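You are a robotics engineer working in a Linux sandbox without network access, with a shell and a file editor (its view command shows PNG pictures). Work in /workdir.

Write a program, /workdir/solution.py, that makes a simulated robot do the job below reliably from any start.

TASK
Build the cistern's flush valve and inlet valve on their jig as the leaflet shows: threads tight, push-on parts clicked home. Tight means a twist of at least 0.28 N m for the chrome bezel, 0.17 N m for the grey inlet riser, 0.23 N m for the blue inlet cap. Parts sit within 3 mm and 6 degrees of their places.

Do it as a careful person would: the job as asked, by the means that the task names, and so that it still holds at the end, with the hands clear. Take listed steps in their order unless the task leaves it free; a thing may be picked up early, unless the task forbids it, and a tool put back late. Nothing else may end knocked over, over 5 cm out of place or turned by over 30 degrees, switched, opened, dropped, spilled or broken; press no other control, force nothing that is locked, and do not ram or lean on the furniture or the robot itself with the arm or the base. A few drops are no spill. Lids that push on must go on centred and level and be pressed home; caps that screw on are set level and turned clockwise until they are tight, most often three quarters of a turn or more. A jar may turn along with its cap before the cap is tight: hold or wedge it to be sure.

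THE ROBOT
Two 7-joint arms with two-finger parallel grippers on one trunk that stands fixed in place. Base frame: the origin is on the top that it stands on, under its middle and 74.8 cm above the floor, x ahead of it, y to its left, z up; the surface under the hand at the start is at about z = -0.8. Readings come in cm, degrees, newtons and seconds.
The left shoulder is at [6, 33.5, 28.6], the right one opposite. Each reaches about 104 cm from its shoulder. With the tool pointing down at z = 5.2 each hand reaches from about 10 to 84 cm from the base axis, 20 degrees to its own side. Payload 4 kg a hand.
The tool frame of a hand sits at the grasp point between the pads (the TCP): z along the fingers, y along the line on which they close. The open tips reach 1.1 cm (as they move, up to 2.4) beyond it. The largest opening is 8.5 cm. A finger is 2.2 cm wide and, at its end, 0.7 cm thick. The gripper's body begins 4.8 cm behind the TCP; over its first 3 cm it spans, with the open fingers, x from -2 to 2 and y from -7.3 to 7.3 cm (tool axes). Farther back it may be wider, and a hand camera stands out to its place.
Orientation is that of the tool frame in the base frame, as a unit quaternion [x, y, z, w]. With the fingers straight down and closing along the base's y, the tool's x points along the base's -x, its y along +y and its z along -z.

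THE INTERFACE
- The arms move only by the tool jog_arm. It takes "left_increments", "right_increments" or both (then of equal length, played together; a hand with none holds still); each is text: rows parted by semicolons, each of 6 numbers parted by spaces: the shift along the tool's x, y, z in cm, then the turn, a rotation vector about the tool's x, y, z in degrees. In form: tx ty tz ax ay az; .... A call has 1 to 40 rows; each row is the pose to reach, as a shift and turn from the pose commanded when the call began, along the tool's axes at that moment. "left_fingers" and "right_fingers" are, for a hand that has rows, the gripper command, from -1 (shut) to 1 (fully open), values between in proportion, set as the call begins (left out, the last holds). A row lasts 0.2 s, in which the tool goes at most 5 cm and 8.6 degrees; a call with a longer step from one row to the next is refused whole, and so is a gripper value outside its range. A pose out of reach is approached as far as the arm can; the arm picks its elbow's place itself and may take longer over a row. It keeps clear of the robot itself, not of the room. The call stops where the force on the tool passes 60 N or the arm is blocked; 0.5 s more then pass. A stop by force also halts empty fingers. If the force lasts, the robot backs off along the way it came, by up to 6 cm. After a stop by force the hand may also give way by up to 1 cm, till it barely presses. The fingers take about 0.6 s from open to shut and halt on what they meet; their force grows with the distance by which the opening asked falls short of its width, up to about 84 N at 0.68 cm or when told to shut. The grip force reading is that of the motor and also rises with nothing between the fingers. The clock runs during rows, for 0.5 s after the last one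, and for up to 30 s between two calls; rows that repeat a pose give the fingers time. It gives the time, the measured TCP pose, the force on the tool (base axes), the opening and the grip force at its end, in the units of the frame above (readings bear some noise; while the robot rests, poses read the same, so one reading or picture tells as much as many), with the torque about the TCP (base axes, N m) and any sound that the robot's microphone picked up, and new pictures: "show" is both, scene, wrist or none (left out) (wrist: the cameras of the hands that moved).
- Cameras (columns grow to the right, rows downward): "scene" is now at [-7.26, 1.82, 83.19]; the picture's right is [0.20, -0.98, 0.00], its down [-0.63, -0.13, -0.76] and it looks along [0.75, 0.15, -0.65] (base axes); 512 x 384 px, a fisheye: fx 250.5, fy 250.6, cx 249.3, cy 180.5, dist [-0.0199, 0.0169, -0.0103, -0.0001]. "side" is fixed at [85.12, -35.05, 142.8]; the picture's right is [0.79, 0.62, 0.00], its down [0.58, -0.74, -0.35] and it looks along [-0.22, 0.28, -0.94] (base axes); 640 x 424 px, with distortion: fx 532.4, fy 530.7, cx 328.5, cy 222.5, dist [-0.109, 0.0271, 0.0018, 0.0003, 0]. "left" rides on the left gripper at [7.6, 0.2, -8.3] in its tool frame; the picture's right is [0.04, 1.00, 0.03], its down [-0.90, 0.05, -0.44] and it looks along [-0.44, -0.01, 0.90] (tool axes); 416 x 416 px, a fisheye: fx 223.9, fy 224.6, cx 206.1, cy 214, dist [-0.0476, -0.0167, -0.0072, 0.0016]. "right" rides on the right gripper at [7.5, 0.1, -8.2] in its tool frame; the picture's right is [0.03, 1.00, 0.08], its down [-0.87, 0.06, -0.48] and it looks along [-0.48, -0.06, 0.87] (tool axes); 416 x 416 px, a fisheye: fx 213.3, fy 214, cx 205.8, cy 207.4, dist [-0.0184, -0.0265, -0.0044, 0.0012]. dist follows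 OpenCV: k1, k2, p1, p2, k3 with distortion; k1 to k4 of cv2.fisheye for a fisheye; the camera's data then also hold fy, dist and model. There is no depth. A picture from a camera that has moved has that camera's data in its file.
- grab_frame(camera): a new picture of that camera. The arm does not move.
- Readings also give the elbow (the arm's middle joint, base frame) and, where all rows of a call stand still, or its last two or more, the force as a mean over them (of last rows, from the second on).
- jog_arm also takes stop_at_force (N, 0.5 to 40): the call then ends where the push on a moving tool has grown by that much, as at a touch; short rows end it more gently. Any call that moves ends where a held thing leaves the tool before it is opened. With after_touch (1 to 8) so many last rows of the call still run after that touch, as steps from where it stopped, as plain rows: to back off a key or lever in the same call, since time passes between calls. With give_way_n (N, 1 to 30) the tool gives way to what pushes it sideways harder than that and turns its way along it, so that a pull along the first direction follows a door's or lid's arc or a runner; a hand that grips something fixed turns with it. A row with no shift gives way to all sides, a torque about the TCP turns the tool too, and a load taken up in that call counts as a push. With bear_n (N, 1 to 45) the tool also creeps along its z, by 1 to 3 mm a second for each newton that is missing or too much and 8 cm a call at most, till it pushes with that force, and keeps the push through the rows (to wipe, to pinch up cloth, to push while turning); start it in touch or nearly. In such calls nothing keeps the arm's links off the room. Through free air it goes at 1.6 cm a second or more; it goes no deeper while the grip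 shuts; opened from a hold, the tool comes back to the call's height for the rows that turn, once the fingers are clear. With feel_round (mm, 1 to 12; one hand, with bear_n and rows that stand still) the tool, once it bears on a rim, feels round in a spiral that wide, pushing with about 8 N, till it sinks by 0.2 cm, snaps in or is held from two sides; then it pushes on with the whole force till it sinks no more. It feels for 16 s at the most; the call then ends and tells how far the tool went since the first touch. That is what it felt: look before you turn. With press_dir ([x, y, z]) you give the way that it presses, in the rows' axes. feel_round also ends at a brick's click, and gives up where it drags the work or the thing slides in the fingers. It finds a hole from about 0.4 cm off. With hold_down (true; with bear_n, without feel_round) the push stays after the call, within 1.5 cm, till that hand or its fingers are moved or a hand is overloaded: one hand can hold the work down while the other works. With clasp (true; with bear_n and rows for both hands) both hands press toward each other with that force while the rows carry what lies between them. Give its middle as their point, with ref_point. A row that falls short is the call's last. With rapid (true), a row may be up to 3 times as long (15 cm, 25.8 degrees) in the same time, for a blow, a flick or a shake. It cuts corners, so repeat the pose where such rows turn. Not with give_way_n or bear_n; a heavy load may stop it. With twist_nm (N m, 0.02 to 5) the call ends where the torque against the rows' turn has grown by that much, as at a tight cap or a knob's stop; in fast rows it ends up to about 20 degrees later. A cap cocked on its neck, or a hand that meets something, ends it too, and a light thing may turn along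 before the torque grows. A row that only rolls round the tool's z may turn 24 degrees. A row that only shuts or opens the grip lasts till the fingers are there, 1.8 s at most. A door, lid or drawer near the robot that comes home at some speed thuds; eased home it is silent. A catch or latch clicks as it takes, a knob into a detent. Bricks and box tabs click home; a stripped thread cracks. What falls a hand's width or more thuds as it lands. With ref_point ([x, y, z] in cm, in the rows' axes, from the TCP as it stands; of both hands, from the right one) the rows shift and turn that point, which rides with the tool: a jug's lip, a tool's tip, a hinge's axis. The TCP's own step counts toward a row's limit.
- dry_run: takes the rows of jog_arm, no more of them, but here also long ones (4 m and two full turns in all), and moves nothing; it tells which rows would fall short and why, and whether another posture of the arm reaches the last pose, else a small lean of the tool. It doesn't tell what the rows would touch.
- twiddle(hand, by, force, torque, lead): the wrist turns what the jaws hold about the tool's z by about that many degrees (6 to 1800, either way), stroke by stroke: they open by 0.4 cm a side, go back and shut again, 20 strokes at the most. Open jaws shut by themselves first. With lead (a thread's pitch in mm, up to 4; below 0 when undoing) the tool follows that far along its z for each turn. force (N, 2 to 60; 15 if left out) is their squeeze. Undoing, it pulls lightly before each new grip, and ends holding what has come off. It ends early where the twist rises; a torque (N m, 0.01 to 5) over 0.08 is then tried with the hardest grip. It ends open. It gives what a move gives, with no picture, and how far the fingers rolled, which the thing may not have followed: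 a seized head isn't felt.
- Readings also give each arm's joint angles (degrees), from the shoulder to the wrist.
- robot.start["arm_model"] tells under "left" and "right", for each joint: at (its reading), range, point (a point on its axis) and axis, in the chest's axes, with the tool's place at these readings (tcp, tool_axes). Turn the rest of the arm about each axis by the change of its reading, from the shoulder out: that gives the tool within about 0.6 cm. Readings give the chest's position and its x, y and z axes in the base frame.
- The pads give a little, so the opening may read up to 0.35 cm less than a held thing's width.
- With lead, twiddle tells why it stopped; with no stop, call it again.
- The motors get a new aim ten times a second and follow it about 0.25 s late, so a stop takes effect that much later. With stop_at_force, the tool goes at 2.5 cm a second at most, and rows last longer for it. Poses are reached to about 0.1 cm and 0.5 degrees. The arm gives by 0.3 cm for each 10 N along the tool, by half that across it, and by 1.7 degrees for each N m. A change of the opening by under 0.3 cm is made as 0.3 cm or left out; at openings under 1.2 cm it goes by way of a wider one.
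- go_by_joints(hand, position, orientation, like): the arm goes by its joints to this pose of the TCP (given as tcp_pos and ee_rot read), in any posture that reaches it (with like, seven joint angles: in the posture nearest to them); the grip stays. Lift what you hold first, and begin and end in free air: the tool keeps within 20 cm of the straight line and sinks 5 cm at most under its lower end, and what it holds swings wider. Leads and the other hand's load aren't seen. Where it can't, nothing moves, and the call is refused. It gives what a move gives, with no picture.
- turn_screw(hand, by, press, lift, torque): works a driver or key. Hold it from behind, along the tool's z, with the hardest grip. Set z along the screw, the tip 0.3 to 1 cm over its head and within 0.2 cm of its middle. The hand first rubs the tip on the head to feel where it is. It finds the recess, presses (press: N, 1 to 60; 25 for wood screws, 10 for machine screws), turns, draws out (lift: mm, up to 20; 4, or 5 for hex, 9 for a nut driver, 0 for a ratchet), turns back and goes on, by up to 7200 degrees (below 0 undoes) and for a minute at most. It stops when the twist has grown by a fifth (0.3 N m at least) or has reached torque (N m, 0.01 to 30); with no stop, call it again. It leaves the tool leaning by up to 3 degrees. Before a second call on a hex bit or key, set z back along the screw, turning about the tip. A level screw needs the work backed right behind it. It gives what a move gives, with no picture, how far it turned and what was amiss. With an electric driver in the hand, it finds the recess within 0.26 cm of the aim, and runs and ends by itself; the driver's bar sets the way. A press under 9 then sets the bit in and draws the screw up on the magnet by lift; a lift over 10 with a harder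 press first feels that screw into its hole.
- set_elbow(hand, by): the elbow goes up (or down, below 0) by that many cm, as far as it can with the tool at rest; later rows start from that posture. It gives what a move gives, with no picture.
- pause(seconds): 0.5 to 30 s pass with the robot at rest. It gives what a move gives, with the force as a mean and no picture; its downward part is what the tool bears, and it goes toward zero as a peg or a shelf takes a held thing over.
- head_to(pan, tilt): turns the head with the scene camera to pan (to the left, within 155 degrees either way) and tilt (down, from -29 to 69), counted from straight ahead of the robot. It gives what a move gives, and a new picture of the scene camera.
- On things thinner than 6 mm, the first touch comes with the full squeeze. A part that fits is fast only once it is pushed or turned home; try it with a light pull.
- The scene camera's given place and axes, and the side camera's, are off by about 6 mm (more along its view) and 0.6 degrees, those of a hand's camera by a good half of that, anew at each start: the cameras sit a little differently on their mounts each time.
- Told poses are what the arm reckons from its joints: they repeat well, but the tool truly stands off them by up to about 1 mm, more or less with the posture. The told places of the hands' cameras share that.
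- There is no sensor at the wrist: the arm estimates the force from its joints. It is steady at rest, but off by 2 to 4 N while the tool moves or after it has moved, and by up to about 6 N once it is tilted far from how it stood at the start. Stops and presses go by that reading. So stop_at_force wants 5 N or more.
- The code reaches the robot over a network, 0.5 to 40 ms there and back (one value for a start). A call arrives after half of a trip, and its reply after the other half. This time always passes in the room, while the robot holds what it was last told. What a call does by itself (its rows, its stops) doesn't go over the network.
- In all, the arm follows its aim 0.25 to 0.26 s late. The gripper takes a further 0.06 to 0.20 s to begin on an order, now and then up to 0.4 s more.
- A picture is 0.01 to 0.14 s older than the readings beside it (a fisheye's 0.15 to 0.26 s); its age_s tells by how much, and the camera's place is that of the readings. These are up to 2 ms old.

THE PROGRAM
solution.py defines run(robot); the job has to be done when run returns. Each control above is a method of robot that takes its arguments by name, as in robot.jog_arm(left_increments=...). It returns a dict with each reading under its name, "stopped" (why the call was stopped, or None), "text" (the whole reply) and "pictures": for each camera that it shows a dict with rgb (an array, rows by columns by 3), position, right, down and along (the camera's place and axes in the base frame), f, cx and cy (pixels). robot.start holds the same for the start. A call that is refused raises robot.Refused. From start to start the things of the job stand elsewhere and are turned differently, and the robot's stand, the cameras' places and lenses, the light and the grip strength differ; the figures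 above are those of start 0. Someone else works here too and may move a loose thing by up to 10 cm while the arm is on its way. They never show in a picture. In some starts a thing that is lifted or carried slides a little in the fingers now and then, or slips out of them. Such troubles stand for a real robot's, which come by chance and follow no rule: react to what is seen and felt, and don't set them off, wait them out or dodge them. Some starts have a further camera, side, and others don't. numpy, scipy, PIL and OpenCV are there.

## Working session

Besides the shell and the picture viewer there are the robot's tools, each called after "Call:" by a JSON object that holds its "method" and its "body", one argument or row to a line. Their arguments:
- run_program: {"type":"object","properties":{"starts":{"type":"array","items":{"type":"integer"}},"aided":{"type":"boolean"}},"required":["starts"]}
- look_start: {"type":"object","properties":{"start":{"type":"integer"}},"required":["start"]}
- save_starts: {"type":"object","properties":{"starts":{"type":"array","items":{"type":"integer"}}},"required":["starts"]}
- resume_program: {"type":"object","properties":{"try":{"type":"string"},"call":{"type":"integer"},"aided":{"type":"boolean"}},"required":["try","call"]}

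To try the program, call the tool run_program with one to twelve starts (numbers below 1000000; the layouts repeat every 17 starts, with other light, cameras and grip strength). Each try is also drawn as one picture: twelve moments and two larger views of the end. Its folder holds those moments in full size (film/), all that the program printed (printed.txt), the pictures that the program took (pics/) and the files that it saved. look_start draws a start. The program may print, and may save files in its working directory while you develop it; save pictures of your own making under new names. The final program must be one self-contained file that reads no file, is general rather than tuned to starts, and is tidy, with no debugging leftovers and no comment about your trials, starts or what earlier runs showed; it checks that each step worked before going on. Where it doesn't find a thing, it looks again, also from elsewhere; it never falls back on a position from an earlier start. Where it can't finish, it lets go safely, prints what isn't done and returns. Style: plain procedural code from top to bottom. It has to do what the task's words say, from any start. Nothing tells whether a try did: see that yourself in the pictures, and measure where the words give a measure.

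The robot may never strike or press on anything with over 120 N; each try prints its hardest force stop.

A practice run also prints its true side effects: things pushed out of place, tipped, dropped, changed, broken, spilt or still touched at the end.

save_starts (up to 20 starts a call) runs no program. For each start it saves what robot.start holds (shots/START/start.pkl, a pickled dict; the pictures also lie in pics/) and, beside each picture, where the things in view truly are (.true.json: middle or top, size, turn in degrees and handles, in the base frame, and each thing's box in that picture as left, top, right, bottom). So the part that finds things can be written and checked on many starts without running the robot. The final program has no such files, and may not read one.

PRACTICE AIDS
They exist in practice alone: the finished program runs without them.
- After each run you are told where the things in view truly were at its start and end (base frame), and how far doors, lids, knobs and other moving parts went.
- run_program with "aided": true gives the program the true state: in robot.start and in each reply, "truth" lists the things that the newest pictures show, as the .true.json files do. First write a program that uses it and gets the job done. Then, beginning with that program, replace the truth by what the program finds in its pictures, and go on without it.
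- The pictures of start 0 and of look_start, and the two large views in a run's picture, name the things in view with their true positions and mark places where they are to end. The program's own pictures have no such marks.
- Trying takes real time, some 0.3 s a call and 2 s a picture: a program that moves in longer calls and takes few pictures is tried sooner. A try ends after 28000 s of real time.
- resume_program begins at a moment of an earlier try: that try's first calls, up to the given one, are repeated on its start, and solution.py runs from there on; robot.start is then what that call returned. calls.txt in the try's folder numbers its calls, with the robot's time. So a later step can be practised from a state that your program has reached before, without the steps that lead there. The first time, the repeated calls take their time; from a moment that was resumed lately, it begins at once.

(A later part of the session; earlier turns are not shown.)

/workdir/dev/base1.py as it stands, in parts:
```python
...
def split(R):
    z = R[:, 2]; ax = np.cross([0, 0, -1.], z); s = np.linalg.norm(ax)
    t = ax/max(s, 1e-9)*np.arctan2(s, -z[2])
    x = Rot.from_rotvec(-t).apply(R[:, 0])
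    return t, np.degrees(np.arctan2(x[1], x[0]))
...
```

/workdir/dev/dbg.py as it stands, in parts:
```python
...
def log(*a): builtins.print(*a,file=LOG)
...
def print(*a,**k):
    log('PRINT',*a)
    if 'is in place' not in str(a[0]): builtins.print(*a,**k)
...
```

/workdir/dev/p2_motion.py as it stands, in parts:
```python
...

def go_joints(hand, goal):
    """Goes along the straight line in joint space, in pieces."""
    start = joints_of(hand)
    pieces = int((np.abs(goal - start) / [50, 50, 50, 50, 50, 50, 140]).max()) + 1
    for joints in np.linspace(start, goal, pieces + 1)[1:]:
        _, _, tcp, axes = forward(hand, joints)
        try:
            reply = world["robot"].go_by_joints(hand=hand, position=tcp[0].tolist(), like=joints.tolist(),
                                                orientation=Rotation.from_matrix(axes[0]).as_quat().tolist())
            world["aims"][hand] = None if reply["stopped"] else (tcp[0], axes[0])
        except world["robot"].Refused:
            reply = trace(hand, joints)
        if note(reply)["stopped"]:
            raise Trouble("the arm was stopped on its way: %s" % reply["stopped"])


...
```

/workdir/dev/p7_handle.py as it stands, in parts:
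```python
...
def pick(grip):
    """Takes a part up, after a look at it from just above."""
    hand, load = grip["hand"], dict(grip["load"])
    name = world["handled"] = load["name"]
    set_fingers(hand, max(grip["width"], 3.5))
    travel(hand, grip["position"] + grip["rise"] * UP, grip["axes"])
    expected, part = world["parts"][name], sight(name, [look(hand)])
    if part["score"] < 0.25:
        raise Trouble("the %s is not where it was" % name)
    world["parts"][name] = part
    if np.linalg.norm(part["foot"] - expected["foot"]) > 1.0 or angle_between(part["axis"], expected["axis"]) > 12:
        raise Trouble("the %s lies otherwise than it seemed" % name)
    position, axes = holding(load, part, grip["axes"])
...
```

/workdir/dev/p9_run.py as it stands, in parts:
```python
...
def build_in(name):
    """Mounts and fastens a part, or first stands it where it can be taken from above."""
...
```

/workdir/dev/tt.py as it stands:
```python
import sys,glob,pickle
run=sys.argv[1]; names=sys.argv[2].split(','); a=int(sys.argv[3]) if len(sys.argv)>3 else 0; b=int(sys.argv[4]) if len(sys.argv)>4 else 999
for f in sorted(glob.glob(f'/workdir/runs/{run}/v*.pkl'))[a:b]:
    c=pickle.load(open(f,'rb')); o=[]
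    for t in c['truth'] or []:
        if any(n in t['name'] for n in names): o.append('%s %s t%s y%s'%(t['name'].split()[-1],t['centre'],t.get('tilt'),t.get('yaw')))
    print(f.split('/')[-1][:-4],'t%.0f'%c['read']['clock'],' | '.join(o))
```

```bash
cd /workdir/runs; cat > /workdir/dev/st.py <<'E'
# st.py run : one line for each screw stroke
import sys,re
for run in sys.argv[1:]:
    print('==',run); cur=None
    for l in open(f'/workdir/runs/{run}/log.txt'):
        if l.startswith(('DONE bez','DONE ris','DONE cap','DONE tow','PRINT At the bez','PRINT At the cap','PRINT At the ris')): print(l.strip()[:90]); continue
        m=re.match(r'\s+(\S+) t(\d+) (\w) \[(.*?)\].*F \[(.*?)\] Tz(\S+) w (\S+) (\S+) e\[(.*?)\](.*)',l)
        if not m: continue
        f,t,h,p,F,T,w,g,e,rest=m.groups(); z=float(p.split()[2]); F=[float(x) for x in F.split()]; T=float(T); rest=rest.strip()
        if 'screw' not in f:
            if 'HEARD' in rest: print('  other',f[:12],t,F,rest[-12:])
            continue
        if f.startswith('set_fingers') and cur is None: cur=dict(t=t,h=h,z=z,g=g,T0=T,Ts=[],x='',F0=F,side=0,push=[])
        elif cur is not None:
            if rest: cur['x']+=' %d:%s'%(len(cur['Ts']),rest.replace('HEARD ','')[:14])
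            if f.startswith('go_joints'): cur['Ts'].append(round((T-cur['T0'])*100)); cur['push'].append(F[2]-cur['F0'][2]); cur['side']=max(cur['side'],((F[0]-cur['F0'][0])**2+(F[1]-cur['F0'][1])**2)**.5)
            if f.startswith('screw'): cur['T1']=T; cur['g1']=g
            if f.startswith('set_fingers'):
                print(' t%s %s g%.0f dz%.2f push%.0f side%.0f tw%.2f'%(cur['t'],cur['h'],float(cur['g']),z-cur['z'],cur['push'][-1] if cur['push'] else 0,cur['side'],cur.get('T1',T)-T),cur['x']); cur=None
E
python3 /workdir/dev/st.py 030_start1 030_start4 030_start7
```

```text
== 030_start1
  other bear_down<pr 306 [-0.4, 1.0, 8.2] HEARD snap
  other go_joints<ro 368 [-1.0, 0.4, -1.9] HEARD thud
  other bear_down<pr 631 [0.6, 0.4, 7.4] HEARD snap
DONE tower ['snap'] t634
 t667 l g0 dz-5.11 push1 side0 tw0.00 
 t691 l g0 dz0.22 push-2 side2 tw0.00 
 t717 l g0 dz0.07 push1 side1 tw0.00 
 t743 l g0 dz0.26 push1 side2 tw0.00 
 t769 l g0 dz0.13 push1 side1 tw0.00 
 t794 l g0 dz0.16 push-2 side1 tw0.00 
 t820 l g0 dz0.22 push-2 side2 tw0.00 
 t845 l g0 dz0.13 push1 side2 tw0.00 
 t870 l g0 dz0.16 push0 side2 tw0.00 
 t896 l g0 dz0.57 push0 side2 tw0.00 
 t922 l g0 dz0.55 push-1 side1 tw0.00 
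 t948 l g0 dz0.53 push-0 side1 tw0.00 
 t974 l g0 dz0.58 push-0 side2 tw0.00 
DONE bezel ['pop', 'snap'] t991
  other bear_down<pr 1036 [-1.5, 0.1, 38.8] HEARD snap
 t989 l g0 dz2.30 push0 side0 tw0.00 
 t1125 r g28 dz-0.06 push6 side5 tw0.04 
 t1151 r g27 dz-0.10 push9 side4 tw0.03 
 t1176 r g27 dz-0.08 push8 side4 tw0.02 
 t1202 r g28 dz-0.09 push10 side4 tw0.02 
 t1227 r g28 dz-0.08 push8 side4 tw0.00 
 t1252 r g28 dz-0.10 push12 side5 tw0.01 
 t1278 r g33 dz-0.09 push10 side4 tw0.01 
 t1303 r g33 dz-0.07 push13 side4 tw0.15 
 t1328 r g34 dz-0.42 push3 side4 tw0.28 
 t1354 r g33 dz-0.45 push5 side3 tw0.22 
 t1379 r g44 dz-0.22 push7 side1 tw0.33 
 t1405 r g45 dz-0.20 push7 side3 tw0.32 
 t1430 r g44 dz-0.26 push6 side3 tw0.34 
 t1456 r g45 dz-0.21 push8 side3 tw0.32 
 t1481 r g54 dz-0.07 push12 side3 tw0.51 
DONE riser [] t1497
 t1732 l g0 dz-4.98 push0 side2 tw0.00 
 t1755 l g0 dz0.06 push-1 side1 tw0.00 
 t1780 l g0 dz0.15 push1 side2 tw0.00 
 t1806 l g0 dz0.04 push2 side1 tw0.00 
 t1831 l g0 dz0.14 push-0 side1 tw0.00 
 t1857 l g0 dz0.12 push0 side1 tw0.00 
 t1883 l g0 dz0.10 push-2 side1 tw0.00 
 t1908 l g0 dz0.12 push-1 side1 tw0.00 
 t1934 l g0 dz0.12 push-0 side1 tw0.00 
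 t1960 l g0 dz0.51 push-1 side1 tw0.00 
 t1985 l g0 dz0.54 push-1 side2 tw0.00 
 t2010 l g0 dz0.52 push0 side2 tw0.00 
 t2036 l g0 dz0.55 push-0 side2 tw0.00 
 t2060 l g0 dz0.50 push-0 side1 tw0.00 
 t2080 l g0 dz0.49 push-0 side1 tw0.00 
PRINT At the cap: it is not tight yet.
 t2093 l g0 dz5.64 push0 side0 tw0.00 
 t2104 l g17 dz-0.59 push-2 side3 tw0.21 
 t2130 l g22 dz-0.51 push-1 side4 tw0.20 
 t2155 l g28 dz-0.55 push0 side2 tw0.25 
 t2180 l g33 dz-0.44 push7 side1 tw0.29 
 t2189 l g34 dz-0.48 push1 side3 tw0.36 
 t2214 l g34 dz-0.50 push1 side2 tw0.53 
DONE cap [] t2232
== 030_start4
  other bear_down<pr 305 [-6.6, -5.1, 33.4] HEARD snap
  other bear_down<pr 556 [-0.4, -0.6, 6.8] HEARD snap
DONE tower ['snap'] t559
PRINT At the bezel: the bezel slipped out of the fingers.
 t805 r g0 dz-5.16 push2 side1 tw0.00 
 t828 r g0 dz0.15 push1 side2 tw0.00 
 t854 r g0 dz0.07 push2 side3 tw0.00 
 t879 r g0 dz0.50 push-0 side2 tw0.00 
 t904 r g0 dz0.37 push0 side2 tw0.00 
 t929 r g0 dz0.19 push0 side1 tw0.00 
 t954 r g0 dz0.51 push-2 side2 tw0.00 
 t979 r g0 dz0.59 push3 side3 tw0.00 
 t1004 r g0 dz0.55 push1 side3 tw0.00 
 t1029 r g0 dz0.61 push0 side3 tw0.00 
 t1054 r g0 dz0.60 push1 side1 tw0.00 
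 t1079 r g0 dz0.59 push1 side2 tw0.00 
DONE bezel ['pop', 'snap'] t1098
  other bear_down<pr 1143 [-2.9, -3.6, 23.6] HEARD snap
 t1096 r g0 dz2.22 push0 side0 tw0.00 
 t1238 l g33 dz-0.08 push8 side4 tw0.01 
 t1263 l g31 dz-0.08 push10 side3 tw0.02 
 t1289 l g31 dz-0.08 push7 side3 tw0.03 
 t1315 l g31 dz-0.10 push8 side3 tw0.01 
 t1341 l g32 dz-0.08 push7 side4 tw0.00 
 t1366 l g31 dz-0.10 push9 side4 tw0.02 
 t1392 l g32 dz-0.04 push7 side4 tw0.02 
 t1417 l g32 dz-0.07 push6 side4 tw0.01 
 t1443 l g31 dz-0.43 push5 side3 tw0.23 
 t1468 l g39 dz0.04 push10 side6 tw0.25 
 t1493 l g47 dz0.04 push9 side4 tw0.26 
 t1519 l g46 dz0.04 push10 side3 tw0.44 
DONE riser [] t1529
 t1715 l g0 dz-5.11 push-0 side1 tw0.00 
 t1736 l g0 dz0.14 push-0 side1 tw0.00 
 t1761 l g0 dz0.11 push0 side2 tw0.00 
 t1786 l g0 dz0.44 push-0 side3 tw0.00 
 t1812 l g0 dz0.41 push-1 side1 tw0.00 
 t1836 l g0 dz0.42 push0 side2 tw0.00 
 t1862 l g0 dz0.37 push-1 side1 tw0.00 
 t1887 l g0 dz0.52 push-0 side2 tw0.00 
 t1912 l g0 dz0.44 push1 side3 tw0.00 
 t1937 l g0 dz0.55 push1 side1 tw0.00 
 t1963 l g0 dz0.53 push0 side2 tw0.00 
DONE cap [] t1991
== 030_start7
  other bear_down<pr 303 [-4.6, 6.7, 26.7] HEARD snap
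  other bear_down<pr 561 [-0.8, -1.1, 23.9] HEARD snap
DONE tower ['snap'] t565
 t599 l g0 dz-5.11 push-2 side1 tw0.00 
 t622 l g0 dz0.43 push0 side3 tw0.00 
 t648 l g0 dz0.38 push-0 side1 tw0.00 
 t673 l g0 dz0.40 push-1 side1 tw0.00 
 t699 l g0 dz0.37 push-1 side1 tw0.00 
 t724 l g0 dz0.13 push-1 side1 tw0.00 
PRINT At the bezel: it is not tight yet.
 t750 l g0 dz4.54 push0 side0 tw0.00 
 t794 l g18 dz-0.40 push5 side3 tw0.09 
PRINT At the bezel: it is not tight yet.
 t848 l g0 dz-4.81 push1 side3 tw0.00 
PRINT At the bezel: it is not tight yet.
 t878 l g0 dz4.85 push0 side0 tw0.00 
 t920 l g19 dz-0.38 push4 side3 tw-0.01 
PRINT At the bezel: it is not tight yet.
 t965 l g0 dz-4.80 push2 side1 tw0.00 
PRINT At the bezel: it is not tight yet.
 t995 l g0 dz5.33 push0 side0 tw0.00 
 t1038 l g20 dz-0.06 push7 side2 tw-0.05 
PRINT At the bezel: it is not tight yet.
 t1084 l g0 dz-4.94 push0 side1 tw0.00 
PRINT At the bezel: it is not tight yet.
 t1112 l g0 dz5.46 push0 side0 tw0.00 
 t1156 l g21 dz-0.38 push5 side3 tw0.06 
PRINT At the bezel: it is not tight yet.
```

```bash
cd /workdir/runs; sed -i "s/if 'screw' not in f:/if 'screw' not in f or 'go_over' in f:/" ../dev/st.py; python3 /workdir/dev/st.py 030_start1 030_start4 030_start7 030_start14 | grep -v "other bear_down.*snap" | awk '/DONE bezel/{skip=1; print} /DONE riser/{skip=0} /^==/{skip=0} !skip' | paste - - | cut -c1-150
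```

```text
== 030_start1	  other go_joints<ro 368 [-1.0, 0.4, -1.9] HEARD thud
DONE tower ['snap'] t634	 t676 l g16 dz-0.19 push7 side3 tw0.00 
 t701 l g16 dz-0.14 push8 side2 tw-0.04 	 t727 l g16 dz-0.24 push5 side3 tw0.01 
 t753 l g16 dz-0.14 push7 side4 tw-0.01 	 t778 l g16 dz-0.12 push8 side3 tw0.00  4:pop 6:snap
 t804 l g16 dz-0.26 push8 side3 tw0.04 	 t830 l g17 dz-0.11 push8 side5 tw0.03 
 t855 l g17 dz-0.16 push7 side3 tw0.06 	 t881 l g16 dz-0.54 push-1 side4 tw0.08 
 t906 l g16 dz-0.60 push0 side3 tw0.27 	 t932 l g16 dz-0.52 push1 side5 tw0.15 
 t959 l g21 dz-0.55 push-1 side3 tw0.45 	 t984 l g22 dz-0.47 push5 side1 tw0.55 
DONE bezel ['pop', 'snap'] t991	DONE riser [] t1497
 t1740 l g16 dz-0.06 push8 side5 tw0.02 	 t1765 l g17 dz-0.07 push7 side3 tw0.04 
 t1790 l g16 dz-0.13 push6 side4 tw0.01 	 t1816 l g16 dz-0.09 push6 side4 tw0.00 
 t1842 l g16 dz-0.13 push8 side2 tw0.02 	 t1867 l g16 dz-0.09 push10 side4 tw0.00 
 t1893 l g17 dz-0.13 push8 side4 tw0.00 	 t1919 l g16 dz-0.11 push6 side4 tw0.02 
 t1945 l g16 dz-0.53 push4 side4 tw0.17 	 t1970 l g22 dz-0.52 push1 side5 tw0.33 
 t1995 l g22 dz-0.55 push-1 side4 tw0.17 	 t2020 l g28 dz-0.54 push2 side5 tw0.17 
 t2046 l g34 dz-0.51 push0 side3 tw0.29 	 t2071 l g39 dz-0.48 push4 side3 tw0.34 
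 t2086 l g44 dz-0.27 push6 side1 tw0.43 	PRINT At the cap: it is not tight yet.
 t2104 l g17 dz-0.59 push-2 side3 tw0.21 	 t2130 l g22 dz-0.51 push-1 side4 tw0.20 
 t2155 l g28 dz-0.55 push0 side2 tw0.25 	 t2180 l g33 dz-0.44 push7 side1 tw0.29 
 t2189 l g34 dz-0.48 push1 side3 tw0.36 	 t2214 l g34 dz-0.50 push1 side2 tw0.53 
DONE cap [] t2232	== 030_start4
DONE tower ['snap'] t559	PRINT At the bezel: the bezel slipped out of the fingers.
 t813 r g18 dz-0.15 push6 side5 tw0.01 	 t838 r g22 dz-0.08 push7 side4 tw0.03  5:pop 6:snap
 t864 r g13 dz-0.48 push5 side3 tw-0.05 	 t889 r g18 dz-0.38 push5 side2 tw0.02 
 t914 r g12 dz-0.19 push10 side3 tw0.00 	 t939 r g13 dz-0.51 push2 side3 tw0.13 
 t964 r g15 dz-0.58 push-2 side3 tw0.17 	 t989 r g18 dz-0.59 push-2 side4 tw0.14 
 t1014 r g18 dz-0.53 push0 side5 tw0.16 	 t1039 r g25 dz-0.63 push-2 side4 tw0.24 
 t1064 r g31 dz-0.59 push1 side2 tw0.25 	 t1089 r g34 dz-0.53 push2 side2 tw0.69 
DONE bezel ['pop', 'snap'] t1098	DONE riser [] t1529
 t1720 l g17 dz-0.15 push4 side5 tw-0.01 	 t1746 l g22 dz-0.10 push4 side8 tw-0.01 
 t1771 l g16 dz-0.40 push4 side4 tw-0.06 	 t1796 l g16 dz-0.48 push4 side4 tw-0.01 
 t1822 l g14 dz-0.36 push5 side5 tw0.08 	 t1847 l g17 dz-0.40 push6 side5 tw-0.26 
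 t1872 l g15 dz-0.49 push4 side5 tw0.11 	 t1897 l g16 dz-0.47 push2 side6 tw0.24 
 t1922 l g22 dz-0.49 push1 side3 tw0.10 	 t1948 l g23 dz-0.58 push2 side5 tw0.32 
 t1973 l g30 dz-0.47 push2 side5 tw0.45 	DONE cap [] t1991
== 030_start7	DONE tower ['snap'] t565
 t607 l g19 dz-0.46 push4 side4 tw0.13 	 t632 l g15 dz-0.38 push4 side4 tw0.09  2:pop 6:snap
 t658 l g20 dz-0.36 push8 side7 tw0.07  4:pop 6:snap	 t683 l g20 dz-0.41 push8 side3 tw-0.02 
 t709 l g13 dz-0.13 push6 side4 tw0.01  2:pop 6:snap	 t735 l g20 dz-0.07 push8 side3 tw0.03  2:pop
PRINT At the bezel: it is not tight yet.	 t794 l g18 dz-0.40 push5 side3 tw0.09 
PRINT At the bezel: it is not tight yet.	 t862 l g22 dz-0.09 push8 side3 tw0.00 
PRINT At the bezel: it is not tight yet.	 t920 l g19 dz-0.38 push4 side3 tw-0.01 
PRINT At the bezel: it is not tight yet.	 t979 l g20 dz-0.52 push2 side2 tw-0.01 
PRINT At the bezel: it is not tight yet.	 t1038 l g20 dz-0.06 push7 side2 tw-0.05 
PRINT At the bezel: it is not tight yet.	 t1097 l g20 dz-0.52 push5 side2 tw0.00 
PRINT At the bezel: it is not tight yet.	 t1156 l g21 dz-0.38 push5 side3 tw0.06 
PRINT At the bezel: it is not tight yet.	== 030_start14
DONE tower ['snap'] t897	 t943 r g20 dz-0.11 push9 side2 tw0.00  0:pop 6:snap
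 t969 r g12 dz-0.13 push6 side2 tw0.02 	 t995 r g15 dz-0.09 push8 side2 tw0.00 
 t1021 r g20 dz-0.06 push11 side3 tw0.04 	 t1046 r g12 dz-0.19 push6 side3 tw0.08 
 t1072 r g15 dz-0.09 push10 side4 tw0.02 	 t1098 r g14 dz-0.10 push11 side4 tw0.02 
 t1124 r g20 dz-0.32 push7 side4 tw0.65 	DONE bezel ['pop', 'snap'] t1143
DONE riser [] t1548	 t2009 r g19 dz-0.09 push5 side4 tw0.00 
 t2035 r g16 dz-0.05 push8 side3 tw0.01 	 t2061 r g14 dz-0.07 push8 side3 tw-0.02 
 t2086 r g15 dz-0.11 push9 side2 tw-0.01 	 t2112 r g16 dz-0.08 push11 side2 tw0.01 
 t2138 r g14 dz-0.09 push9 side3 tw0.00 	 t2164 r g14 dz-0.07 push8 side2 tw-0.03 
 t2190 r g15 dz-0.09 push8 side3 tw0.36 	 t2215 r g21 dz-0.13 push6 side1 tw0.42 
 t2228 r g30 dz-0.07 push8 side2 tw0.65 	DONE cap [] t2236
```

```bash
cd /workdir/runs; python3 ../dev/tt.py 030_start7 tower,bezel 46 | cut -c1-120; python3 ../dev/tt.py 030_start1 tower,bezel,riser,cap,seat 60 | grep "done-\|goover-cap" | sed 's/\[[0-9.]*, [-0-9.]*, /[/g; s/ t0//g';  python3 ../dev/tt.py 030_start4 tower,bezel,riser,cap,seat 58 | grep "done-\|goover-\(cap\|bez\)" | sed 's/\[[0-9.]*, [-0-9.]*, /[/g; s/ t0//g'
```

```text
v046_putin-tower t545 tower [51.0, 7.3, 10.3] t0 y150.0 | bezel [9.3, -11.0, 0.8] t0 y171.0
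v047_goover-tower t550 tower [51.0, 7.3, 10.3] t0 y150.0 | bezel [9.3, -11.0, 0.8] t0 y171.0
v048_done-tower t565 tower [51.0, 7.3, 10.1] t0 y150.0 | bezel [9.3, -11.0, 0.8] t0 y171.0
v049_pick-bezel t573 tower [51.0, 7.3, 10.1] t0 y150.0 | bezel [9.3, -11.0, 0.8] t0 y171.0
v050_pick-bezel t578 tower [51.0, 7.3, 10.1] t0 y150.0 | bezel [9.3, -11.0, 0.8] t0 y171.0
v051_putin-bezel t587 tower [51.0, 7.3, 10.1] t0 y150.0 | bezel [51.0, 7.3, 18.8] t0 y-129.0
v052_putin-bezel t597 tower [51.0, 7.3, 10.1] t0 y150.0 | bezel [51.0, 7.3, 16.1] t0 y-133.0
v053_goover-bezel t603 tower [51.0, 7.3, 10.1] t0 y150.0 | bezel [51.0, 7.3, 16.1] t0 y-133.0
v054_goover-bezel t756 tower [51.1, 7.3, 10.1] t0 y137.0 | bezel [51.1, 7.3, 15.7] t0 y47.0
v055_goover-bezel t791 tower [51.0, 7.3, 10.3] t0 y136.0 | bezel [51.0, 7.3, 15.8] t0 y47.0
v056_goover-bezel t814 tower [51.0, 7.3, 10.3] t0 y50.0 | bezel [51.0, 7.3, 15.8] t0 y-104.0
v057_goover-bezel t858 tower [51.0, 7.3, 10.3] t0 y48.0 | bezel [51.0, 7.3, 15.8] t0 y-105.0
v058_goover-bezel t883 tower [51.0, 7.3, 10.3] t0 y14.0 | bezel [51.0, 7.3, 15.8] t0 y106.0
v059_goover-bezel t917 tower [51.0, 7.3, 10.1] t0 y14.0 | bezel [51.0, 7.3, 15.6] t0 y106.0
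v060_goover-bezel t941 tower [51.1, 7.3, 10.1] t0 y-69.0 | bezel [51.1, 7.3, 15.6] t0 y-42.0
v061_goover-bezel t975 tower [51.0, 7.4, 10.1] t0 y-75.0 | bezel [51.0, 7.4, 15.6] t0 y-44.0
v062_goover-bezel t1000 tower [51.0, 7.4, 10.1] t0 y140.0 | bezel [51.0, 7.4, 15.6] t0 y164.0
v063_goover-bezel t1034 tower [51.0, 7.3, 10.3] t0 y128.0 | bezel [51.0, 7.3, 15.7] t0 y158.0
v064_goover-bezel t1059 tower [51.0, 7.3, 10.3] t0 y-22.0 | bezel [51.0, 7.3, 15.7] t0 y7.0
v065_goover-bezel t1094 tower [51.0, 7.3, 10.1] t0 y-22.0 | bezel [51.0, 7.3, 15.6] t0 y7.0
v066_goover-bezel t1117 tower [51.1, 7.3, 10.3] t0 y-173.0 | bezel [51.1, 7.3, 15.7] t0 y-141.0
v067_goover-bezel t1152 tower [51.1, 7.3, 10.1] t0 y-174.0 | bezel [51.1, 7.3, 15.6] t0 y-141.0
v063_done-bezel t991 seat [2.5] y-154.0 | tower [9.4] y-4.0 | bezel [14.7] y168.0 | riser [7.2] y-86.0 | cap [0.7] y144.0
v069_done-ring t1039 seat [2.5] y-154.0 | tower [9.4] y-4.0 | bezel [14.7] y168.0 | riser [7.2] y-86.0 | cap [0.7] y144.0
v079_done-riser t1497 seat [2.5] y-154.0 | tower [9.4] y-4.0 | bezel [14.7] y168.0 | riser [7.2] y-151.0 | cap [0.7] y144.0
v096_goover-cap t1736 seat [2.5] y-154.0 | tower [9.4] y-4.0 | bezel [14.7] y168.0 | riser [7.2] y-151.0 | cap [14.5] y134.0
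v097_goover-cap t2101 seat [2.5] y-154.0 | tower [9.4] y-4.0 | bezel [14.7] y168.0 | riser [7.2] y-151.0 | cap [14.0] y-120.0
v098_done-cap t2232 seat [2.5] y-154.0 | tower [9.4] y-4.0 | bezel [14.7] y168.0 | riser [7.2] y-151.0 | cap [14.0] y-132.0
v099_goover-cap t2239 seat [2.5] y-154.0 | tower [9.4] y-4.0 | bezel [14.7] y168.0 | riser [7.2] y-151.0 | cap [14.0] y-132.0
v100_goover-cap t2259 seat [2.5] y-154.0 | tower [9.4] y-4.0 | bezel [14.8] y-147.0 | riser [7.2] y-151.0 | cap [14.0] y-132.0
v072_goover-bezel t810 seat [3.2] y-170.0 | tower [10.5] y64.0 | bezel [16.6] y93.0 | riser [8.2] y167.0 | cap [1.3] y72.0
v073_done-bezel t1098 seat [3.2] y-170.0 | tower [10.5] y62.0 | bezel [16.2] y-96.0 | riser [8.2] y167.0 | cap [1.3] y72.0
v079_done-ring t1146 seat [3.2] y-170.0 | tower [10.5] y62.0 | bezel [16.2] y-96.0 | riser [8.2] y167.0 | cap [1.3] y72.0
v089_done-riser t1529 seat [3.2] y-170.0 | tower [10.5] y62.0 | bezel [16.2] y-96.0 | riser [8.2] y76.0 | cap [1.3] y72.0
v106_goover-cap t1716 seat [3.2] y-170.0 | tower [10.5] y62.0 | bezel [16.2] y-96.0 | riser [8.2] y76.0 | cap [15.8] y108.0
v107_done-cap t1991 seat [3.2] y-170.0 | tower [10.5] y62.0 | bezel [16.2] y-96.0 | riser [8.2] y76.0 | cap [15.4] y-109.0
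v108_goover-cap t1998 seat [3.2] y-170.0 | tower [10.5] y62.0 | bezel [16.2] y-96.0 | riser [8.2] y76.0 | cap [15.4] y-109.0
v109_goover-cap t2020 seat [3.2] y-170.0 | tower [10.5] y62.0 | bezel [16.2] y-51.0 | riser [8.2] y76.0 | cap [15.4] y-109.0
```

```bash
cd /workdir/runs; cat > /workdir/dev/pr.py <<'E'
# pr.py run : height/force profile of each press
import sys,re
for run in sys.argv[1:]:
    cur=[]
    for l in open(f'/workdir/runs/{run}/log.txt'):
        m=re.match(r'\s+(\S+) t(\d+) (\w) \[(.*?)\].*F \[(.*?)\] Tz(\S+) w (\S+) (\S+) e\[(.*?)\](.*)',l)
        if not m: continue
        f,t,h,p,F,T,w,g,e,rest=m.groups(); z=float(p.split()[2]); F=[float(x) for x in F.split()]
        if f.startswith(('bear_down<press','creep<press')): cur.append((z,F,rest.strip()[-4:],t))
        elif cur:
            c=[x for x in cur if x[1][2]>2]; z0=c[0][0] if c else 0; keep=c[:12]+c[12:][-1:]
            print('t'+cur[0][3],'z%.2f'%z0,' '.join('%d:%d%s'%(x[1][2],round((z0-x[0])*100),x[2]) for x in keep),'side',cur[-1][1][:2],rest.strip()[:20]); cur=[]
E
python3 ../dev/pr.py 030_start7 029_start4; python3 ../dev/tt.py 030_start14 tower,bezel,riser,cap,seat 58 | tail -3 | sed 's/\[[0-9.]*, [-0-9.]*, /[/g; s/ t0//g'; sed -n '/t73[3-9] \|t74[0-9] \|t75[0-1] /p' 030_start7/log.txt | cut -c1-140 | sed 's/<fasten<fas[a-z]*//; s/<fasten//g'
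```

```text
t290 z7.55 2:0 5:1 7:2 11:0 13:1 14:1 17:1 18:2 22:2 24:3 26:3 29:4 26:38snap side [-4.6, 6.7] 
t553 z18.29 3:0 6:0 8:1 11:1 14:1 17:2 19:2 22:3 23:12snap side [-0.8, -1.1] 
t759 z19.00 2:0 4:1 7:1 11:2 13:2 15:3 19:3 21:4 23:2 27:2 30:4 32:4 51:5 side [-0.8, 0.4] the held thing left 
t818 z19.08 3:0 6:1 9:2 12:3 15:0 18:1 21:2 22:14 23:15 26:16 29:16 34:13 46:205 side [1.8, -1.1] the held thing left 
t886 z19.05 2:0 5:1 8:3 11:4 14:6 17:2 20:3 21:11 24:12 28:12 31:13 32:13 47:16 side [-1.3, -0.6] 
t944 z18.91 2:0 5:0 7:0 10:0 13:1 16:3 18:4 22:4 25:2 27:2 30:5 33:6 49:8 side [-0.5, -4.7] 
t1003 z18.89 6:0 7:-1 10:0 14:1 16:2 19:3 23:3 25:4 28:4 32:5 35:5 39:3 50:16 side [-3.0, -3.6] the held thing left 
t1062 z19.05 5:0 7:3 10:5 13:6 15:7 18:4 20:5 21:8 23:14 26:14 30:19 33:19 50:22 side [-2.9, 0.5] 
t1120 z19.05 3:0 6:1 9:2 12:5 13:5 16:9 17:23 22:19 25:20 27:21 31:21 33:22 50:25 side [-5.5, -0.9] the held thing left 
t298 z7.74 3:0 6:0 9:1 12:2 16:2 19:3 24:1 27:1 31:2 35:3 36:13snap side [-2.3, -0.6] the held thing left 
t559 z18.81 3:0 5:0 7:9snap side [-2.5, -0.4] 
t662 z19.90 2:0 5:3 10:14 12:15 14:15 18:16 20:17 24:17 27:17 31:18 33:19 36:16 50:18 side [-2.9, -1.0] the held thing left 
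t715 z19.81 5:0 6:9 10:10 13:10 17:11 21:11 26:12 29:13 33:14 34:14 36:14 41:12 52:13 side [-3.5, -1.9] the held thing left 
t770 z19.72 5:0 8:9 12:9 14:10 18:11 21:7 24:8 27:8 30:9 34:9 37:8 41:9 52:11 side [0.0, -4.1] the held thing left 
t825 z19.70 2:0 6:0 7:11 9:12 12:12 16:13 19:14 23:15 26:15 29:16 33:18 36:18 53:17 side [-1.3, -0.9] the held thing left 
t880 z19.67 4:0 5:13 9:14 13:15 16:15 19:16 22:17 25:17 29:18 33:18 37:19 41:16 49:17 side [-3.9, -1.8] the held thing left 
t934 z19.62 2:0 4:1 7:4 10:15 14:15 16:16 19:17 21:17 23:18 27:18 29:19 33:20 50:19 side [-3.9, -2.0] the held thing left 
t988 z19.60 3:0 6:2 10:14 11:14 13:15 15:15 19:16 22:17 25:17 30:18 33:19 36:19 50:48 side [-3.5, -2.1] the held thing left 
v117_done-cap t2236 seat [2.7] y65.0 | tower [10.0] y-108.0 | bezel [15.6] y-148.0 | riser [7.7] y16.0 | cap [14.8] y-141.0
v118_goover-cap t2241 seat [2.7] y65.0 | tower [10.0] y-108.0 | bezel [15.6] y-148.0 | riser [7.7] y16.0 | cap [14.8] y-141.0
v119_goover-cap t2260 seat [2.7] y65.0 | tower [10.0] y-108.0 | bezel [15.6] y-148.0 | riser [7.7] y16.0 | cap [14.8] y-141.0
   go_joints<screw t734 l [50.99  7.23 17.59]  F [-0.3 -0.4 -3.2] Tz-0.06 w 6.17 0.0 e[ 2 -1  3]  
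   set_fingers<screw<f t735 l [50.99  7.24 17.59]  F [-0.1 -0.5 -2.8] Tz-0.06 w 5.09 19.8 e[2 0 3]  
   bear_down<screw t736 l [51.    7.23 17.58]  F [-1.6  0.1  1.9] Tz-0.06 w 5.09 20.4 e[ 3  0 32]  
   bear_down<screw t736 l [50.98  7.24 17.58]  F [-0.9  0.   5. ] Tz-0.09 w 5.09 20.8 e[ 5 -1 57]  
   go_joints<screw t738 l [50.98  7.26 17.57]  F [-0.3 -0.4  7.1] Tz0.18 w 5.04 20.3 e[ 5  1 56]  
   go_joints<screw t740 l [50.98  7.28 17.56]  F [-1.6  0.9  7.5] Tz0.07 w 5.04 20.1 e[ 5  3 55]  
   go_joints<screw t742 l [51.07  7.3  17.55]  F [0.5 2.1 6.1] Tz0.12 w 5.04 20.5 e[14  5 54]  HEARD pop
   go_joints<screw t744 l [51.1   7.31 17.55]  F [0.4 0.5 5.4] Tz0.05 w 5.04 20.4 e[17  6 54]  
   go_joints<screw t746 l [51.11  7.29 17.54]  F [0.6 0.9 5.7] Tz0.05 w 5.04 20.2 e[18  4 53]  
   go_joints<screw t748 l [51.15  7.33 17.52]  F [ 1.5 -1.   4.7] Tz0.18 w 5.04 20.3 e[22  8 51]  
   screw t749 l [51.15  7.32 17.53]  F [ 0.1 -0.8  2.9] Tz0.12 w 5.04 19.6 e[13  4 32]  
   set_fingers<screw<f t750 l [51.15  7.33 17.52]  F [ 0.4 -2.3 -2.4] Tz0.09 w 6.17 0.1 e[13  5 31]  
```

```bash
cd /workdir/runs; cat > ../dev/ctx.sh <<'E'
# ctx.sh run pattern before after [k]
n=$(grep -n "$2" /workdir/runs/$1/log.txt | sed -n "${5:-1}p" | cut -d: -f1)
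sed -n "$((n-$3)),$((n+$4))p" /workdir/runs/$1/log.txt | sed 's/<fasten<fas[a-z]*//; s/<fasten//g; s/<build_in[<a-z]*//; s/<<genexpr>//; s/  */ /g; s/\[ /[/g; s/ \]/]/g' | cut -c1-140
E
sh ../dev/ctx.sh 030_start1 "seal is not where" 13 0; python3 ../dev/tt.py 030_start1 seal 30 37; echo; sh ../dev/ctx.sh 030_start4 "bezel slipped" 9 0; echo; sh ../dev/ctx.sh 030_start5 "does not sit" 15 6;  echo; sh ../dev/ctx.sh 030_start0 "no clear way" 5 0
```

```text
 glide<set_down<transfer t337 r [14.04 4.12 3.76] F [-0.9 -1.3 -0.7] Tz0.01 w 3.43 0.2 e[-1 -5 0] 
 wait<look<set_down<transfe t338 r [14.05 4.12 3.76] F [-0.9 -1. -1.2] Tz0.01 w 3.43 0.0 e[0 -5 0] 
 load seal [0.39 -0.01 2.52] moved [-0.1 -0. -0.] [0.03 0.01 -0.01] score 0.54
 TRUTH seal [14.0, 3.9, 1.4] tilt None yaw None 2.0 h2.01 err [-0.03 -0.04 0.15]
 glide<set_down<transfer t339 r [13.86 3.62 2.33] F [-0.9 -1.3 -1.4] Tz0.06 w 3.43 0.1 e[-5 0 0] 
 glide<lower<set_down t340 r [13.87 3.69 1.82] F [-1.2 -1.7 1.2] Tz0.07 w 3.43 0.5 e[0 0 0] STOP 
 set_fingers<release<set_do t342 r [13.86 3.66 1.77] F [-1.4 -1.6 -1.9] Tz0.06 w 5.51 0.1 e[-1 -3 -5] 
 release<set_down<transfer t343 r [13.93 3.62 8.82] F [-0.5 -1.4 -1.9] Tz0.02 w 5.51 0.0 e[6 -7 0] 
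 set_fingers<pick t344 r [13.92 3.6 8.82] F [-0.9 -1.4 -2.] Tz0.00 w 5.51 0.1 e[5 -9 0] 
 go_joints<route<travel<pic t345 r [13.98 4.03 5.17] F [-0.4 -1.2 -0.5] Tz0.10 w 5.51 0.0 e[-2 3 1] 
 wait<look<pick t346 r [14.02 4.04 5.16] F [-0.3 -1.5 -0.5] Tz0.09 w 5.51 0.0 e[2 4 0] 
 sight seal [-0.02 0.15 -0.] [0. 0. 1.] score 0.04
 TRUTH seal [15.1, 3.8, 2.9] tilt None yaw None 3.5 h3.61 err [-1.12 0.35 -3.37]
PRINT At the seal: the seal is not where it was.
v030_pick-seal t324 seal [16.2, 26.5, -0.4] tNone yNone
v031_pick-seal t329 seal [16.2, 26.5, -0.4] tNone yNone
v032_setdown-seal t338 seal [14.0, 3.9, 1.4] tNone yNone
v033_pick-seal t346 seal [15.1, 3.8, 2.9] tNone yNone
v034_closeups-seal t360 seal [6.7, 5.5, 18.6] tNone yNone
v035_closeups-seal t369 seal [13.7, -1.6, -0.4] tNone yNone
v036_closeups-seal t377 seal [13.7, -1.6, -0.4] tNone yNone

 TRUTH bezel [88.3, -21.1, 0.8] tilt 0 yaw 37.0 [-0.3, 1.9] h0.10 err [0.04 0.02 -0.11]
 glide<pick<transfer t567 r [87.92 -21.11 5.21] F [-0.9 -1. -0.3] Tz0.08 w 7.15 0.1 e[-8 3 -5] 
 glide<lower<pick t569 r [87.95 -21.13 2.07] F [-0.9 -0.4 -1.5] Tz0.01 w 7.2 0.1 e[-5 1 -1] 
 set_fingers<pick<transfer< t570 r [87.95 -21.13 2.08] F [-0.5 -0.6 -1.5] Tz0.03 w 5.33 69.9 e[-5 1 0] 
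 wait<look<pick<transfer<pu t572 r [87.95 -21.13 2.08] F [-0.6 -0.8 -1.6] Tz0.05 w 5.33 69.7 e[-5 1 0] 
 load bezel [-0.68 -0.03 2.42] moved [0.01 -0.03 0.] [-0. 0.01 -0.] score 0.50
 TRUTH bezel [88.3, -21.0, 0.8] tilt 0 yaw 37.0 [-0.3, 1.9] h0.10 err [0.04 -0.03 -0.11]
 pick<transfer<put_aside t573 r [87.98 -21.14 7.24] F [-0.8 -1.4 -1.7] Tz0.19 w 5.33 69.6 e[-2 0 -2] 
 go_joints<route<travel<set t576 r [60.11 6.11 6.89] F [-0.8 0.3 -0.5] Tz-0.17 w 4.39 0.1 e[0 0 0] the held thing left the tool; the command
PRINT At the bezel: the bezel slipped out of the fingers.

 creep<insert t1324 r [40.68 -11.86 18.24] d[0.34 0.06 0.52] F [0.5 -4.6 3.] Tz-0.04 w 1.79 11.6 e[4 -5 10] 
 creep<insert t1324 r [40.69 -11.85 18.24] d[0.35 0.06 0.52] F [-0.1 -5. 5.9] Tz-0.03 w 1.79 11.5 e[5 -4 25] 
 back_off<insert<put_in t1325 r [40.6 -11.79 18.44] d[0.26 0.12 0.72] F [0.4 -4.3 -0.1] Tz-0.02 w 1.79 11.4 e[-4 2 0] 
 glide<insert<put_in t1326 r [40.41 -12.21 18.41] d[0.07 -0.3 0.69] F [1.3 -3.8 -0.8] Tz-0.06 w 1.79 11.3 e[6 -11 -3] 
 creep<insert t1326 r [40.35 -12.14 18.31] d[0.01 -0.23 0.59] F [2.3 -3.7 0.4] Tz-0.01 w 1.79 11.6 e[0 -4 2] 
 creep<insert t1327 r [40.4 -12.16 18.2] d[0.06 -0.24 0.48] F [2.1 -3.6 0.] Tz0.00 w 1.79 11.5 e[5 -6 6] 
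 creep<insert t1328 r [40.4 -12.07 18.11] d[0.06 -0.16 0.39] F [1.3 -3.3 3.6] Tz-0.02 w 1.79 11.4 e[5 3 12] 
 creep<insert t1328 r [40.38 -12.07 18.08] d[0.04 -0.15 0.36] F [1.2 -2.9 5.3] Tz-0.04 w 1.79 11.6 e[3 3 24] 
 back_off<put_in t1329 r [40.37 -12.1 18.08] d[0.03 -0.19 0.36] F [1.7 -2.9 -0.4] Tz0.04 w 1.79 11.6 e[2 0 0] 
 set_fingers<release<put_in t1330 r [40.37 -12.1 18.08] F [2.1 -3.1 -1.1] Tz0.04 w 3.75 0.0 e[0 0 0] 
 release<put_in t1332 r [40.4 -12.14 22.67] F [2.3 -4.9 0.2] Tz0.08 w 3.75 0.1 e[3 -4 9] 
 set_fingers<put_in<build_i t1333 r [40.42 -12.15 22.56] F [2.4 -3.1 -0.6] Tz0.09 w 8.51 0.0 e[5 -5 -2] 
 wait<look<put_in t1334 r [40.42 -12.15 22.57] F [2.4 -3. -0.6] Tz0.07 w 8.51 0.1 e[5 -5 -1] 
 at_home diaphragm NO
 TRUTH diaphragm [40.4, -12.0, 15.8] tilt 8 yaw 116.0 [15.2, 16.4] h16.36 
PRINT At the diaphragm: it does not sit as it should.
 back_off<draw_back<recover t1335 r [40.42 -12.15 22.57] F [2.4 -3. -0.6] Tz0.09 w 8.51 0.1 e[5 -5 0] 
 set_fingers<look_around<fi t1336 l [42.41 23.17 66.11] F [0.6 0.4 -1.6] Tz-0.38 w 8.51 0.1 e[0 4 1] 
 set_fingers<look_around<fi t1337 r [40.41 -12.15 22.57] F [2.4 -3. -0.6] Tz0.08 w 8.51 0.0 e[-1 0 0] 
 go_joints<route<travel<clo t1338 r [40.52 -12.21 24.05] F [2.6 -3.2 -0.5] Tz-0.05 w 8.51 0.0 e[4 1 5] 
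 go_joints<route<travel<clo t1345 r [38.83 -4.72 23.96] F [1.4 -3.6 -2.2] Tz0.07 w 8.51 0.0 e[0 6 -4] 
 go_joints<route<travel<clo t1346 r [38.84 -4.78 20.06] F [-0.9 -2.7 0.] Tz0.10 w 8.51 0.0 e[1 0 -5] 

 wait<look t928 r [53.42 5.47 23.14] F [-0.2 -0.3 0.] Tz0.05 w 2.77 0.2 e[0 0 0] 
 TRUTH ring [53.5, 5.5, 16.6] tilt 0 yaw -101.0 [15.8, 17.3] h17.25 
DONE ring ['snap'] t928
PRINT The ring is in place.
 set_fingers<pick<transfer< t931 r [53.41 5.47 23.15] F [-0.2 -0.4 -0.2] Tz0.05 w 3.76 0.0 e[-1 0 1] 
PRINT At the button: there is no clear way for the right arm.
```

```bash
cd /workdir/runs; sh ../dev/ctx.sh 030_start14 "do not hold the tower" 12 3; echo; grep -v "^   " 030_start14/log.txt | sed -n '/do not hold the tower/,/DONE tower/p' | sed 's/  */ /g; s/\[ /[/g; s/ \]/]/g' | cut -c1-140;  grep -v "^   " 030_start14/log.txt | sed -n '/DONE riser/,/DONE cup/p' | sed 's/  */ /g; s/\[ /[/g; s/ \]/]/g' | cut -c1-140
```

```text
 go_joints<route<travel<pic t582 r [29.98 21.02 17.98] F [-1.6 -1.8 -0.9] Tz-0.13 w 7.57 0.1 e[-2 2 -2] 
 go_joints<route<travel<pic t583 r [29.98 21.01 15.27] F [-0.1 -0.4 0.5] Tz0.03 w 7.57 0.1 e[-2 1 -3] 
 wait<look<pick t584 r [29.98 21. 15.31] F [-0.2 -0.4 0.7] Tz0.01 w 7.57 0.1 e[-2 0 1] 
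 sight tower [0.07 -0.07 0.] [0. 0. 1.] score 0.50
 TRUTH tower [30.0, 20.9, 4.9] tilt 0 yaw -120.0 [-0.8, 10.6] h0.05 err [0.07 0.03 -0.05]
 glide<pick t585 r [30.09 20.91 13.29] F [-1.6 0.3 -0.4] Tz0.04 w 7.57 0.1 e[2 -2 -1] 
 glide<lower<pick t588 r [30.08 20.95 7.78] F [-0.8 0.2 0.5] Tz0.09 w 7.57 0.0 e[1 2 -2] 
 set_fingers<pick t590 r [30.06 20.9 7.83] F [-0.2 0.1 0.5] Tz-0.03 w 5.6 72.6 e[-1 -3 3] 
 wait<look<pick t591 r [30.06 20.9 7.83] F [0. 0.3 0.3] Tz-0.04 w 5.6 72.7 e[-1 -3 3] 
 load tower [0. -0.02 8.69] moved [-0.03 -0.02 0.] [-0.14 -0.06 -0.] score 0.51
 TRUTH tower [30.0, 20.9, 4.9] tilt 0 yaw -120.0 [-0.8, 10.6] h0.05 err [0.05 -0.01 -0.05]
 pick t593 r [30.06 20.95 15.34] F [-0.9 0.3 -1.7] Tz-0.16 w 5.39 2.1 e[-1 2 4] 
PRINT At the tower: the fingers do not hold the tower.
 set_fingers<release<free_h t594 r [30.05 20.96 15.33] F [-1.1 0.6 -1.5] Tz-0.14 w 6.53 0.1 e[-2 3 3] 
 release<free_hand<recover t595 r [30.03 20.87 15.83] F [-1.4 -0.7 -1.8] Tz-0.10 w 6.53 0.0 e[-4 -6 3] 
 back_off<draw_back<recover t595 r [30.03 20.88 15.83] F [-1.3 -0.6 -1.9] Tz-0.09 w 6.53 0.1 e[-4 -5 0] 

PRINT At the tower: the fingers do not hold the tower.
 at_home tower NO
 TRUTH tower [30.0, 20.9, 4.9] tilt 0 yaw -122.0 [-0.8, 10.6] h0.05 
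 sight tower [0.01 -0.08 0.] [0. 0. 1.] score 0.50
 TRUTH tower [30.0, 20.9, 4.9] tilt 0 yaw -122.0 [-0.8, 10.6] h0.05 err [0.12 0.05 -0.08]
 load tower [0.01 0.01 8.64] moved [-0.01 0.01 0.] [-0.08 -0.05 0.] score 0.42
 TRUTH tower [30.1, 20.9, 4.9] tilt 0 yaw -122.0 [-0.8, 10.6] h0.05 err [0.03 0.03 -0.08]
 load tower [0.06 0.12 8.64] moved [0.05 0.1 -0.] [-0.08 -0.1 0.] score 0.30
 TRUTH tower [44.3, -7.4, 19.9] tilt 1 yaw -146.0 [14.2, 25.7] h15.29 err [0.06 -0.12 1.41]
 home tower [0.01 0. -0.] score 0.08
PRINT At the tower: it does not go in.
 load tower [0.18 0.02 9.42] moved [0.12 -0.09 0.78] [1.27 0.34 0.01] score 0.30
 TRUTH tower [24.8, -15.0, 5.5] tilt 1 yaw -117.0 [-0.2, 11.2] h0.66 err [0.21 0.28 0.57]
 at_home tower NO
 TRUTH tower [24.8, -15.2, 4.9] tilt 0 yaw -117.0 [-0.8, 10.6] h0.05 
 sight tower [0.01 0.05 0.] [0. 0. 1.] score 0.73
 TRUTH tower [24.8, -15.2, 4.9] tilt 0 yaw -117.0 [-0.8, 10.6] h0.05 err [-0.01 0.08 -0.07]
 load tower [0.02 -0.01 8.63] moved [-0.01 -0.01 -0.01] [-0.16 -0. 0.] score 0.68
 TRUTH tower [24.8, -15.2, 4.9] tilt 0 yaw -117.0 [-0.8, 10.6] h0.05 err [0.02 0.12 -0.06]
 load tower [0.04 -0.01 8.62] moved [0.02 0.01 -0.01] [-0.15 -0.04 0.] score 0.69
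 TRUTH tower [44.3, -7.5, 21.5] tilt 0 yaw -107.0 [15.7, 27.2] h16.92 err [-0.02 0.01 -0.13]
 home tower [0.03 -0.02 -0.] score 0.08
 at_home tower [-0.04 -0.14 0.11] [-0.23 0.4 57.] score 0.69
 TRUTH tower [44.2, -7.6, 10.1] tilt 0 yaw -106.0 [4.4, 15.8] h5.34 err [0.01 0.03 -0.07]
 home tower [-0.06 -0.11 0.] score 0.65
 TRUTH tower [44.2, -7.6, 10.0] tilt 0 yaw -105.0 [4.3, 15.7] h5.23 
DONE tower ['snap'] t897
DONE riser [] t1548
PRINT The riser is in place.
 sight cup [-0.07 0.03 -0.] [0. 0. 1.] score 0.58
 TRUTH cup [45.6, -16.8, 1.2] tilt 0 yaw -84.0 [-0.8, 3.2] h0.09 err [-0.01 0.12 -0.11]
 load cup [-0.16 0.02 3.54] moved [-0.15 0.02 -0.] [0.06 -0. -0.] score 0.41
 TRUTH cup [45.6, -16.7, 1.2] tilt 0 yaw -84.0 [-0.8, 3.2] h0.09 err [0.06 0.16 -0.1]
 load cup [-0.31 0.02 3.91] moved [-0.15 0. 0.37] [1.64 -0.07 0.02] score 0.48
 TRUTH cup [53.5, -10.0, 18.3] tilt 1 yaw 0.0 [16.3, 20.3] h17.47 err [-0.26 0.24 -0.55]
 home cup [-0. 0.01 0.] score 0.35
PRINT At the cup: it does not go in.
 load cup [-0.32 -0.02 3.91] moved [-0.01 -0.04 0.] [-0. 0. -0.] score 0.70
 TRUTH cup [21.3, -10.1, 3.6] tilt 2 yaw 15.0 [1.5, 5.7] h2.53 err [-0.29 0.15 -0.53]
 at_home cup NO
 TRUTH cup [21.3, -10.2, 1.2] tilt 0 yaw 15.0 [-0.8, 3.2] h0.09 
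 sight cup [-0.03 -0.01 -0.] [0. 0. 1.] score 0.58
 TRUTH cup [21.3, -10.2, 1.2] tilt 0 yaw 15.0 [-0.8, 3.2] h0.09 err [-0.1 0. -0.1]
 load cup [0.21 -0.09 3.65] moved [0.15 -0.09 0.01] [-0.11 0.02 0.] score 0.53
 TRUTH cup [21.2, -10.3, 1.2] tilt 0 yaw 15.0 [-0.8, 3.2] h0.09 err [0.14 -0.01 -0.11]
 load cup [0.13 -0.05 3.65] moved [-0.07 0.04 0.] [0.02 -0. -0.] score 0.43
 TRUTH cup [53.3, -10.0, 18.3] tilt 0 yaw 100.0 [16.3, 20.3] h17.47 err [-0.01 0.13 -0.19]
 home cup [-0.05 0.09 0.] score 0.51
 at_home cup [-0.04 0.14 -0.04] [0.06 -0.78 56.99] score 0.44
 TRUTH cup [53.2, -9.8, 9.5] tilt 0 yaw 100.0 [7.5, 11.4] h8.53 err [0.08 0.08 -0.15]
DONE cup [] t1814
```

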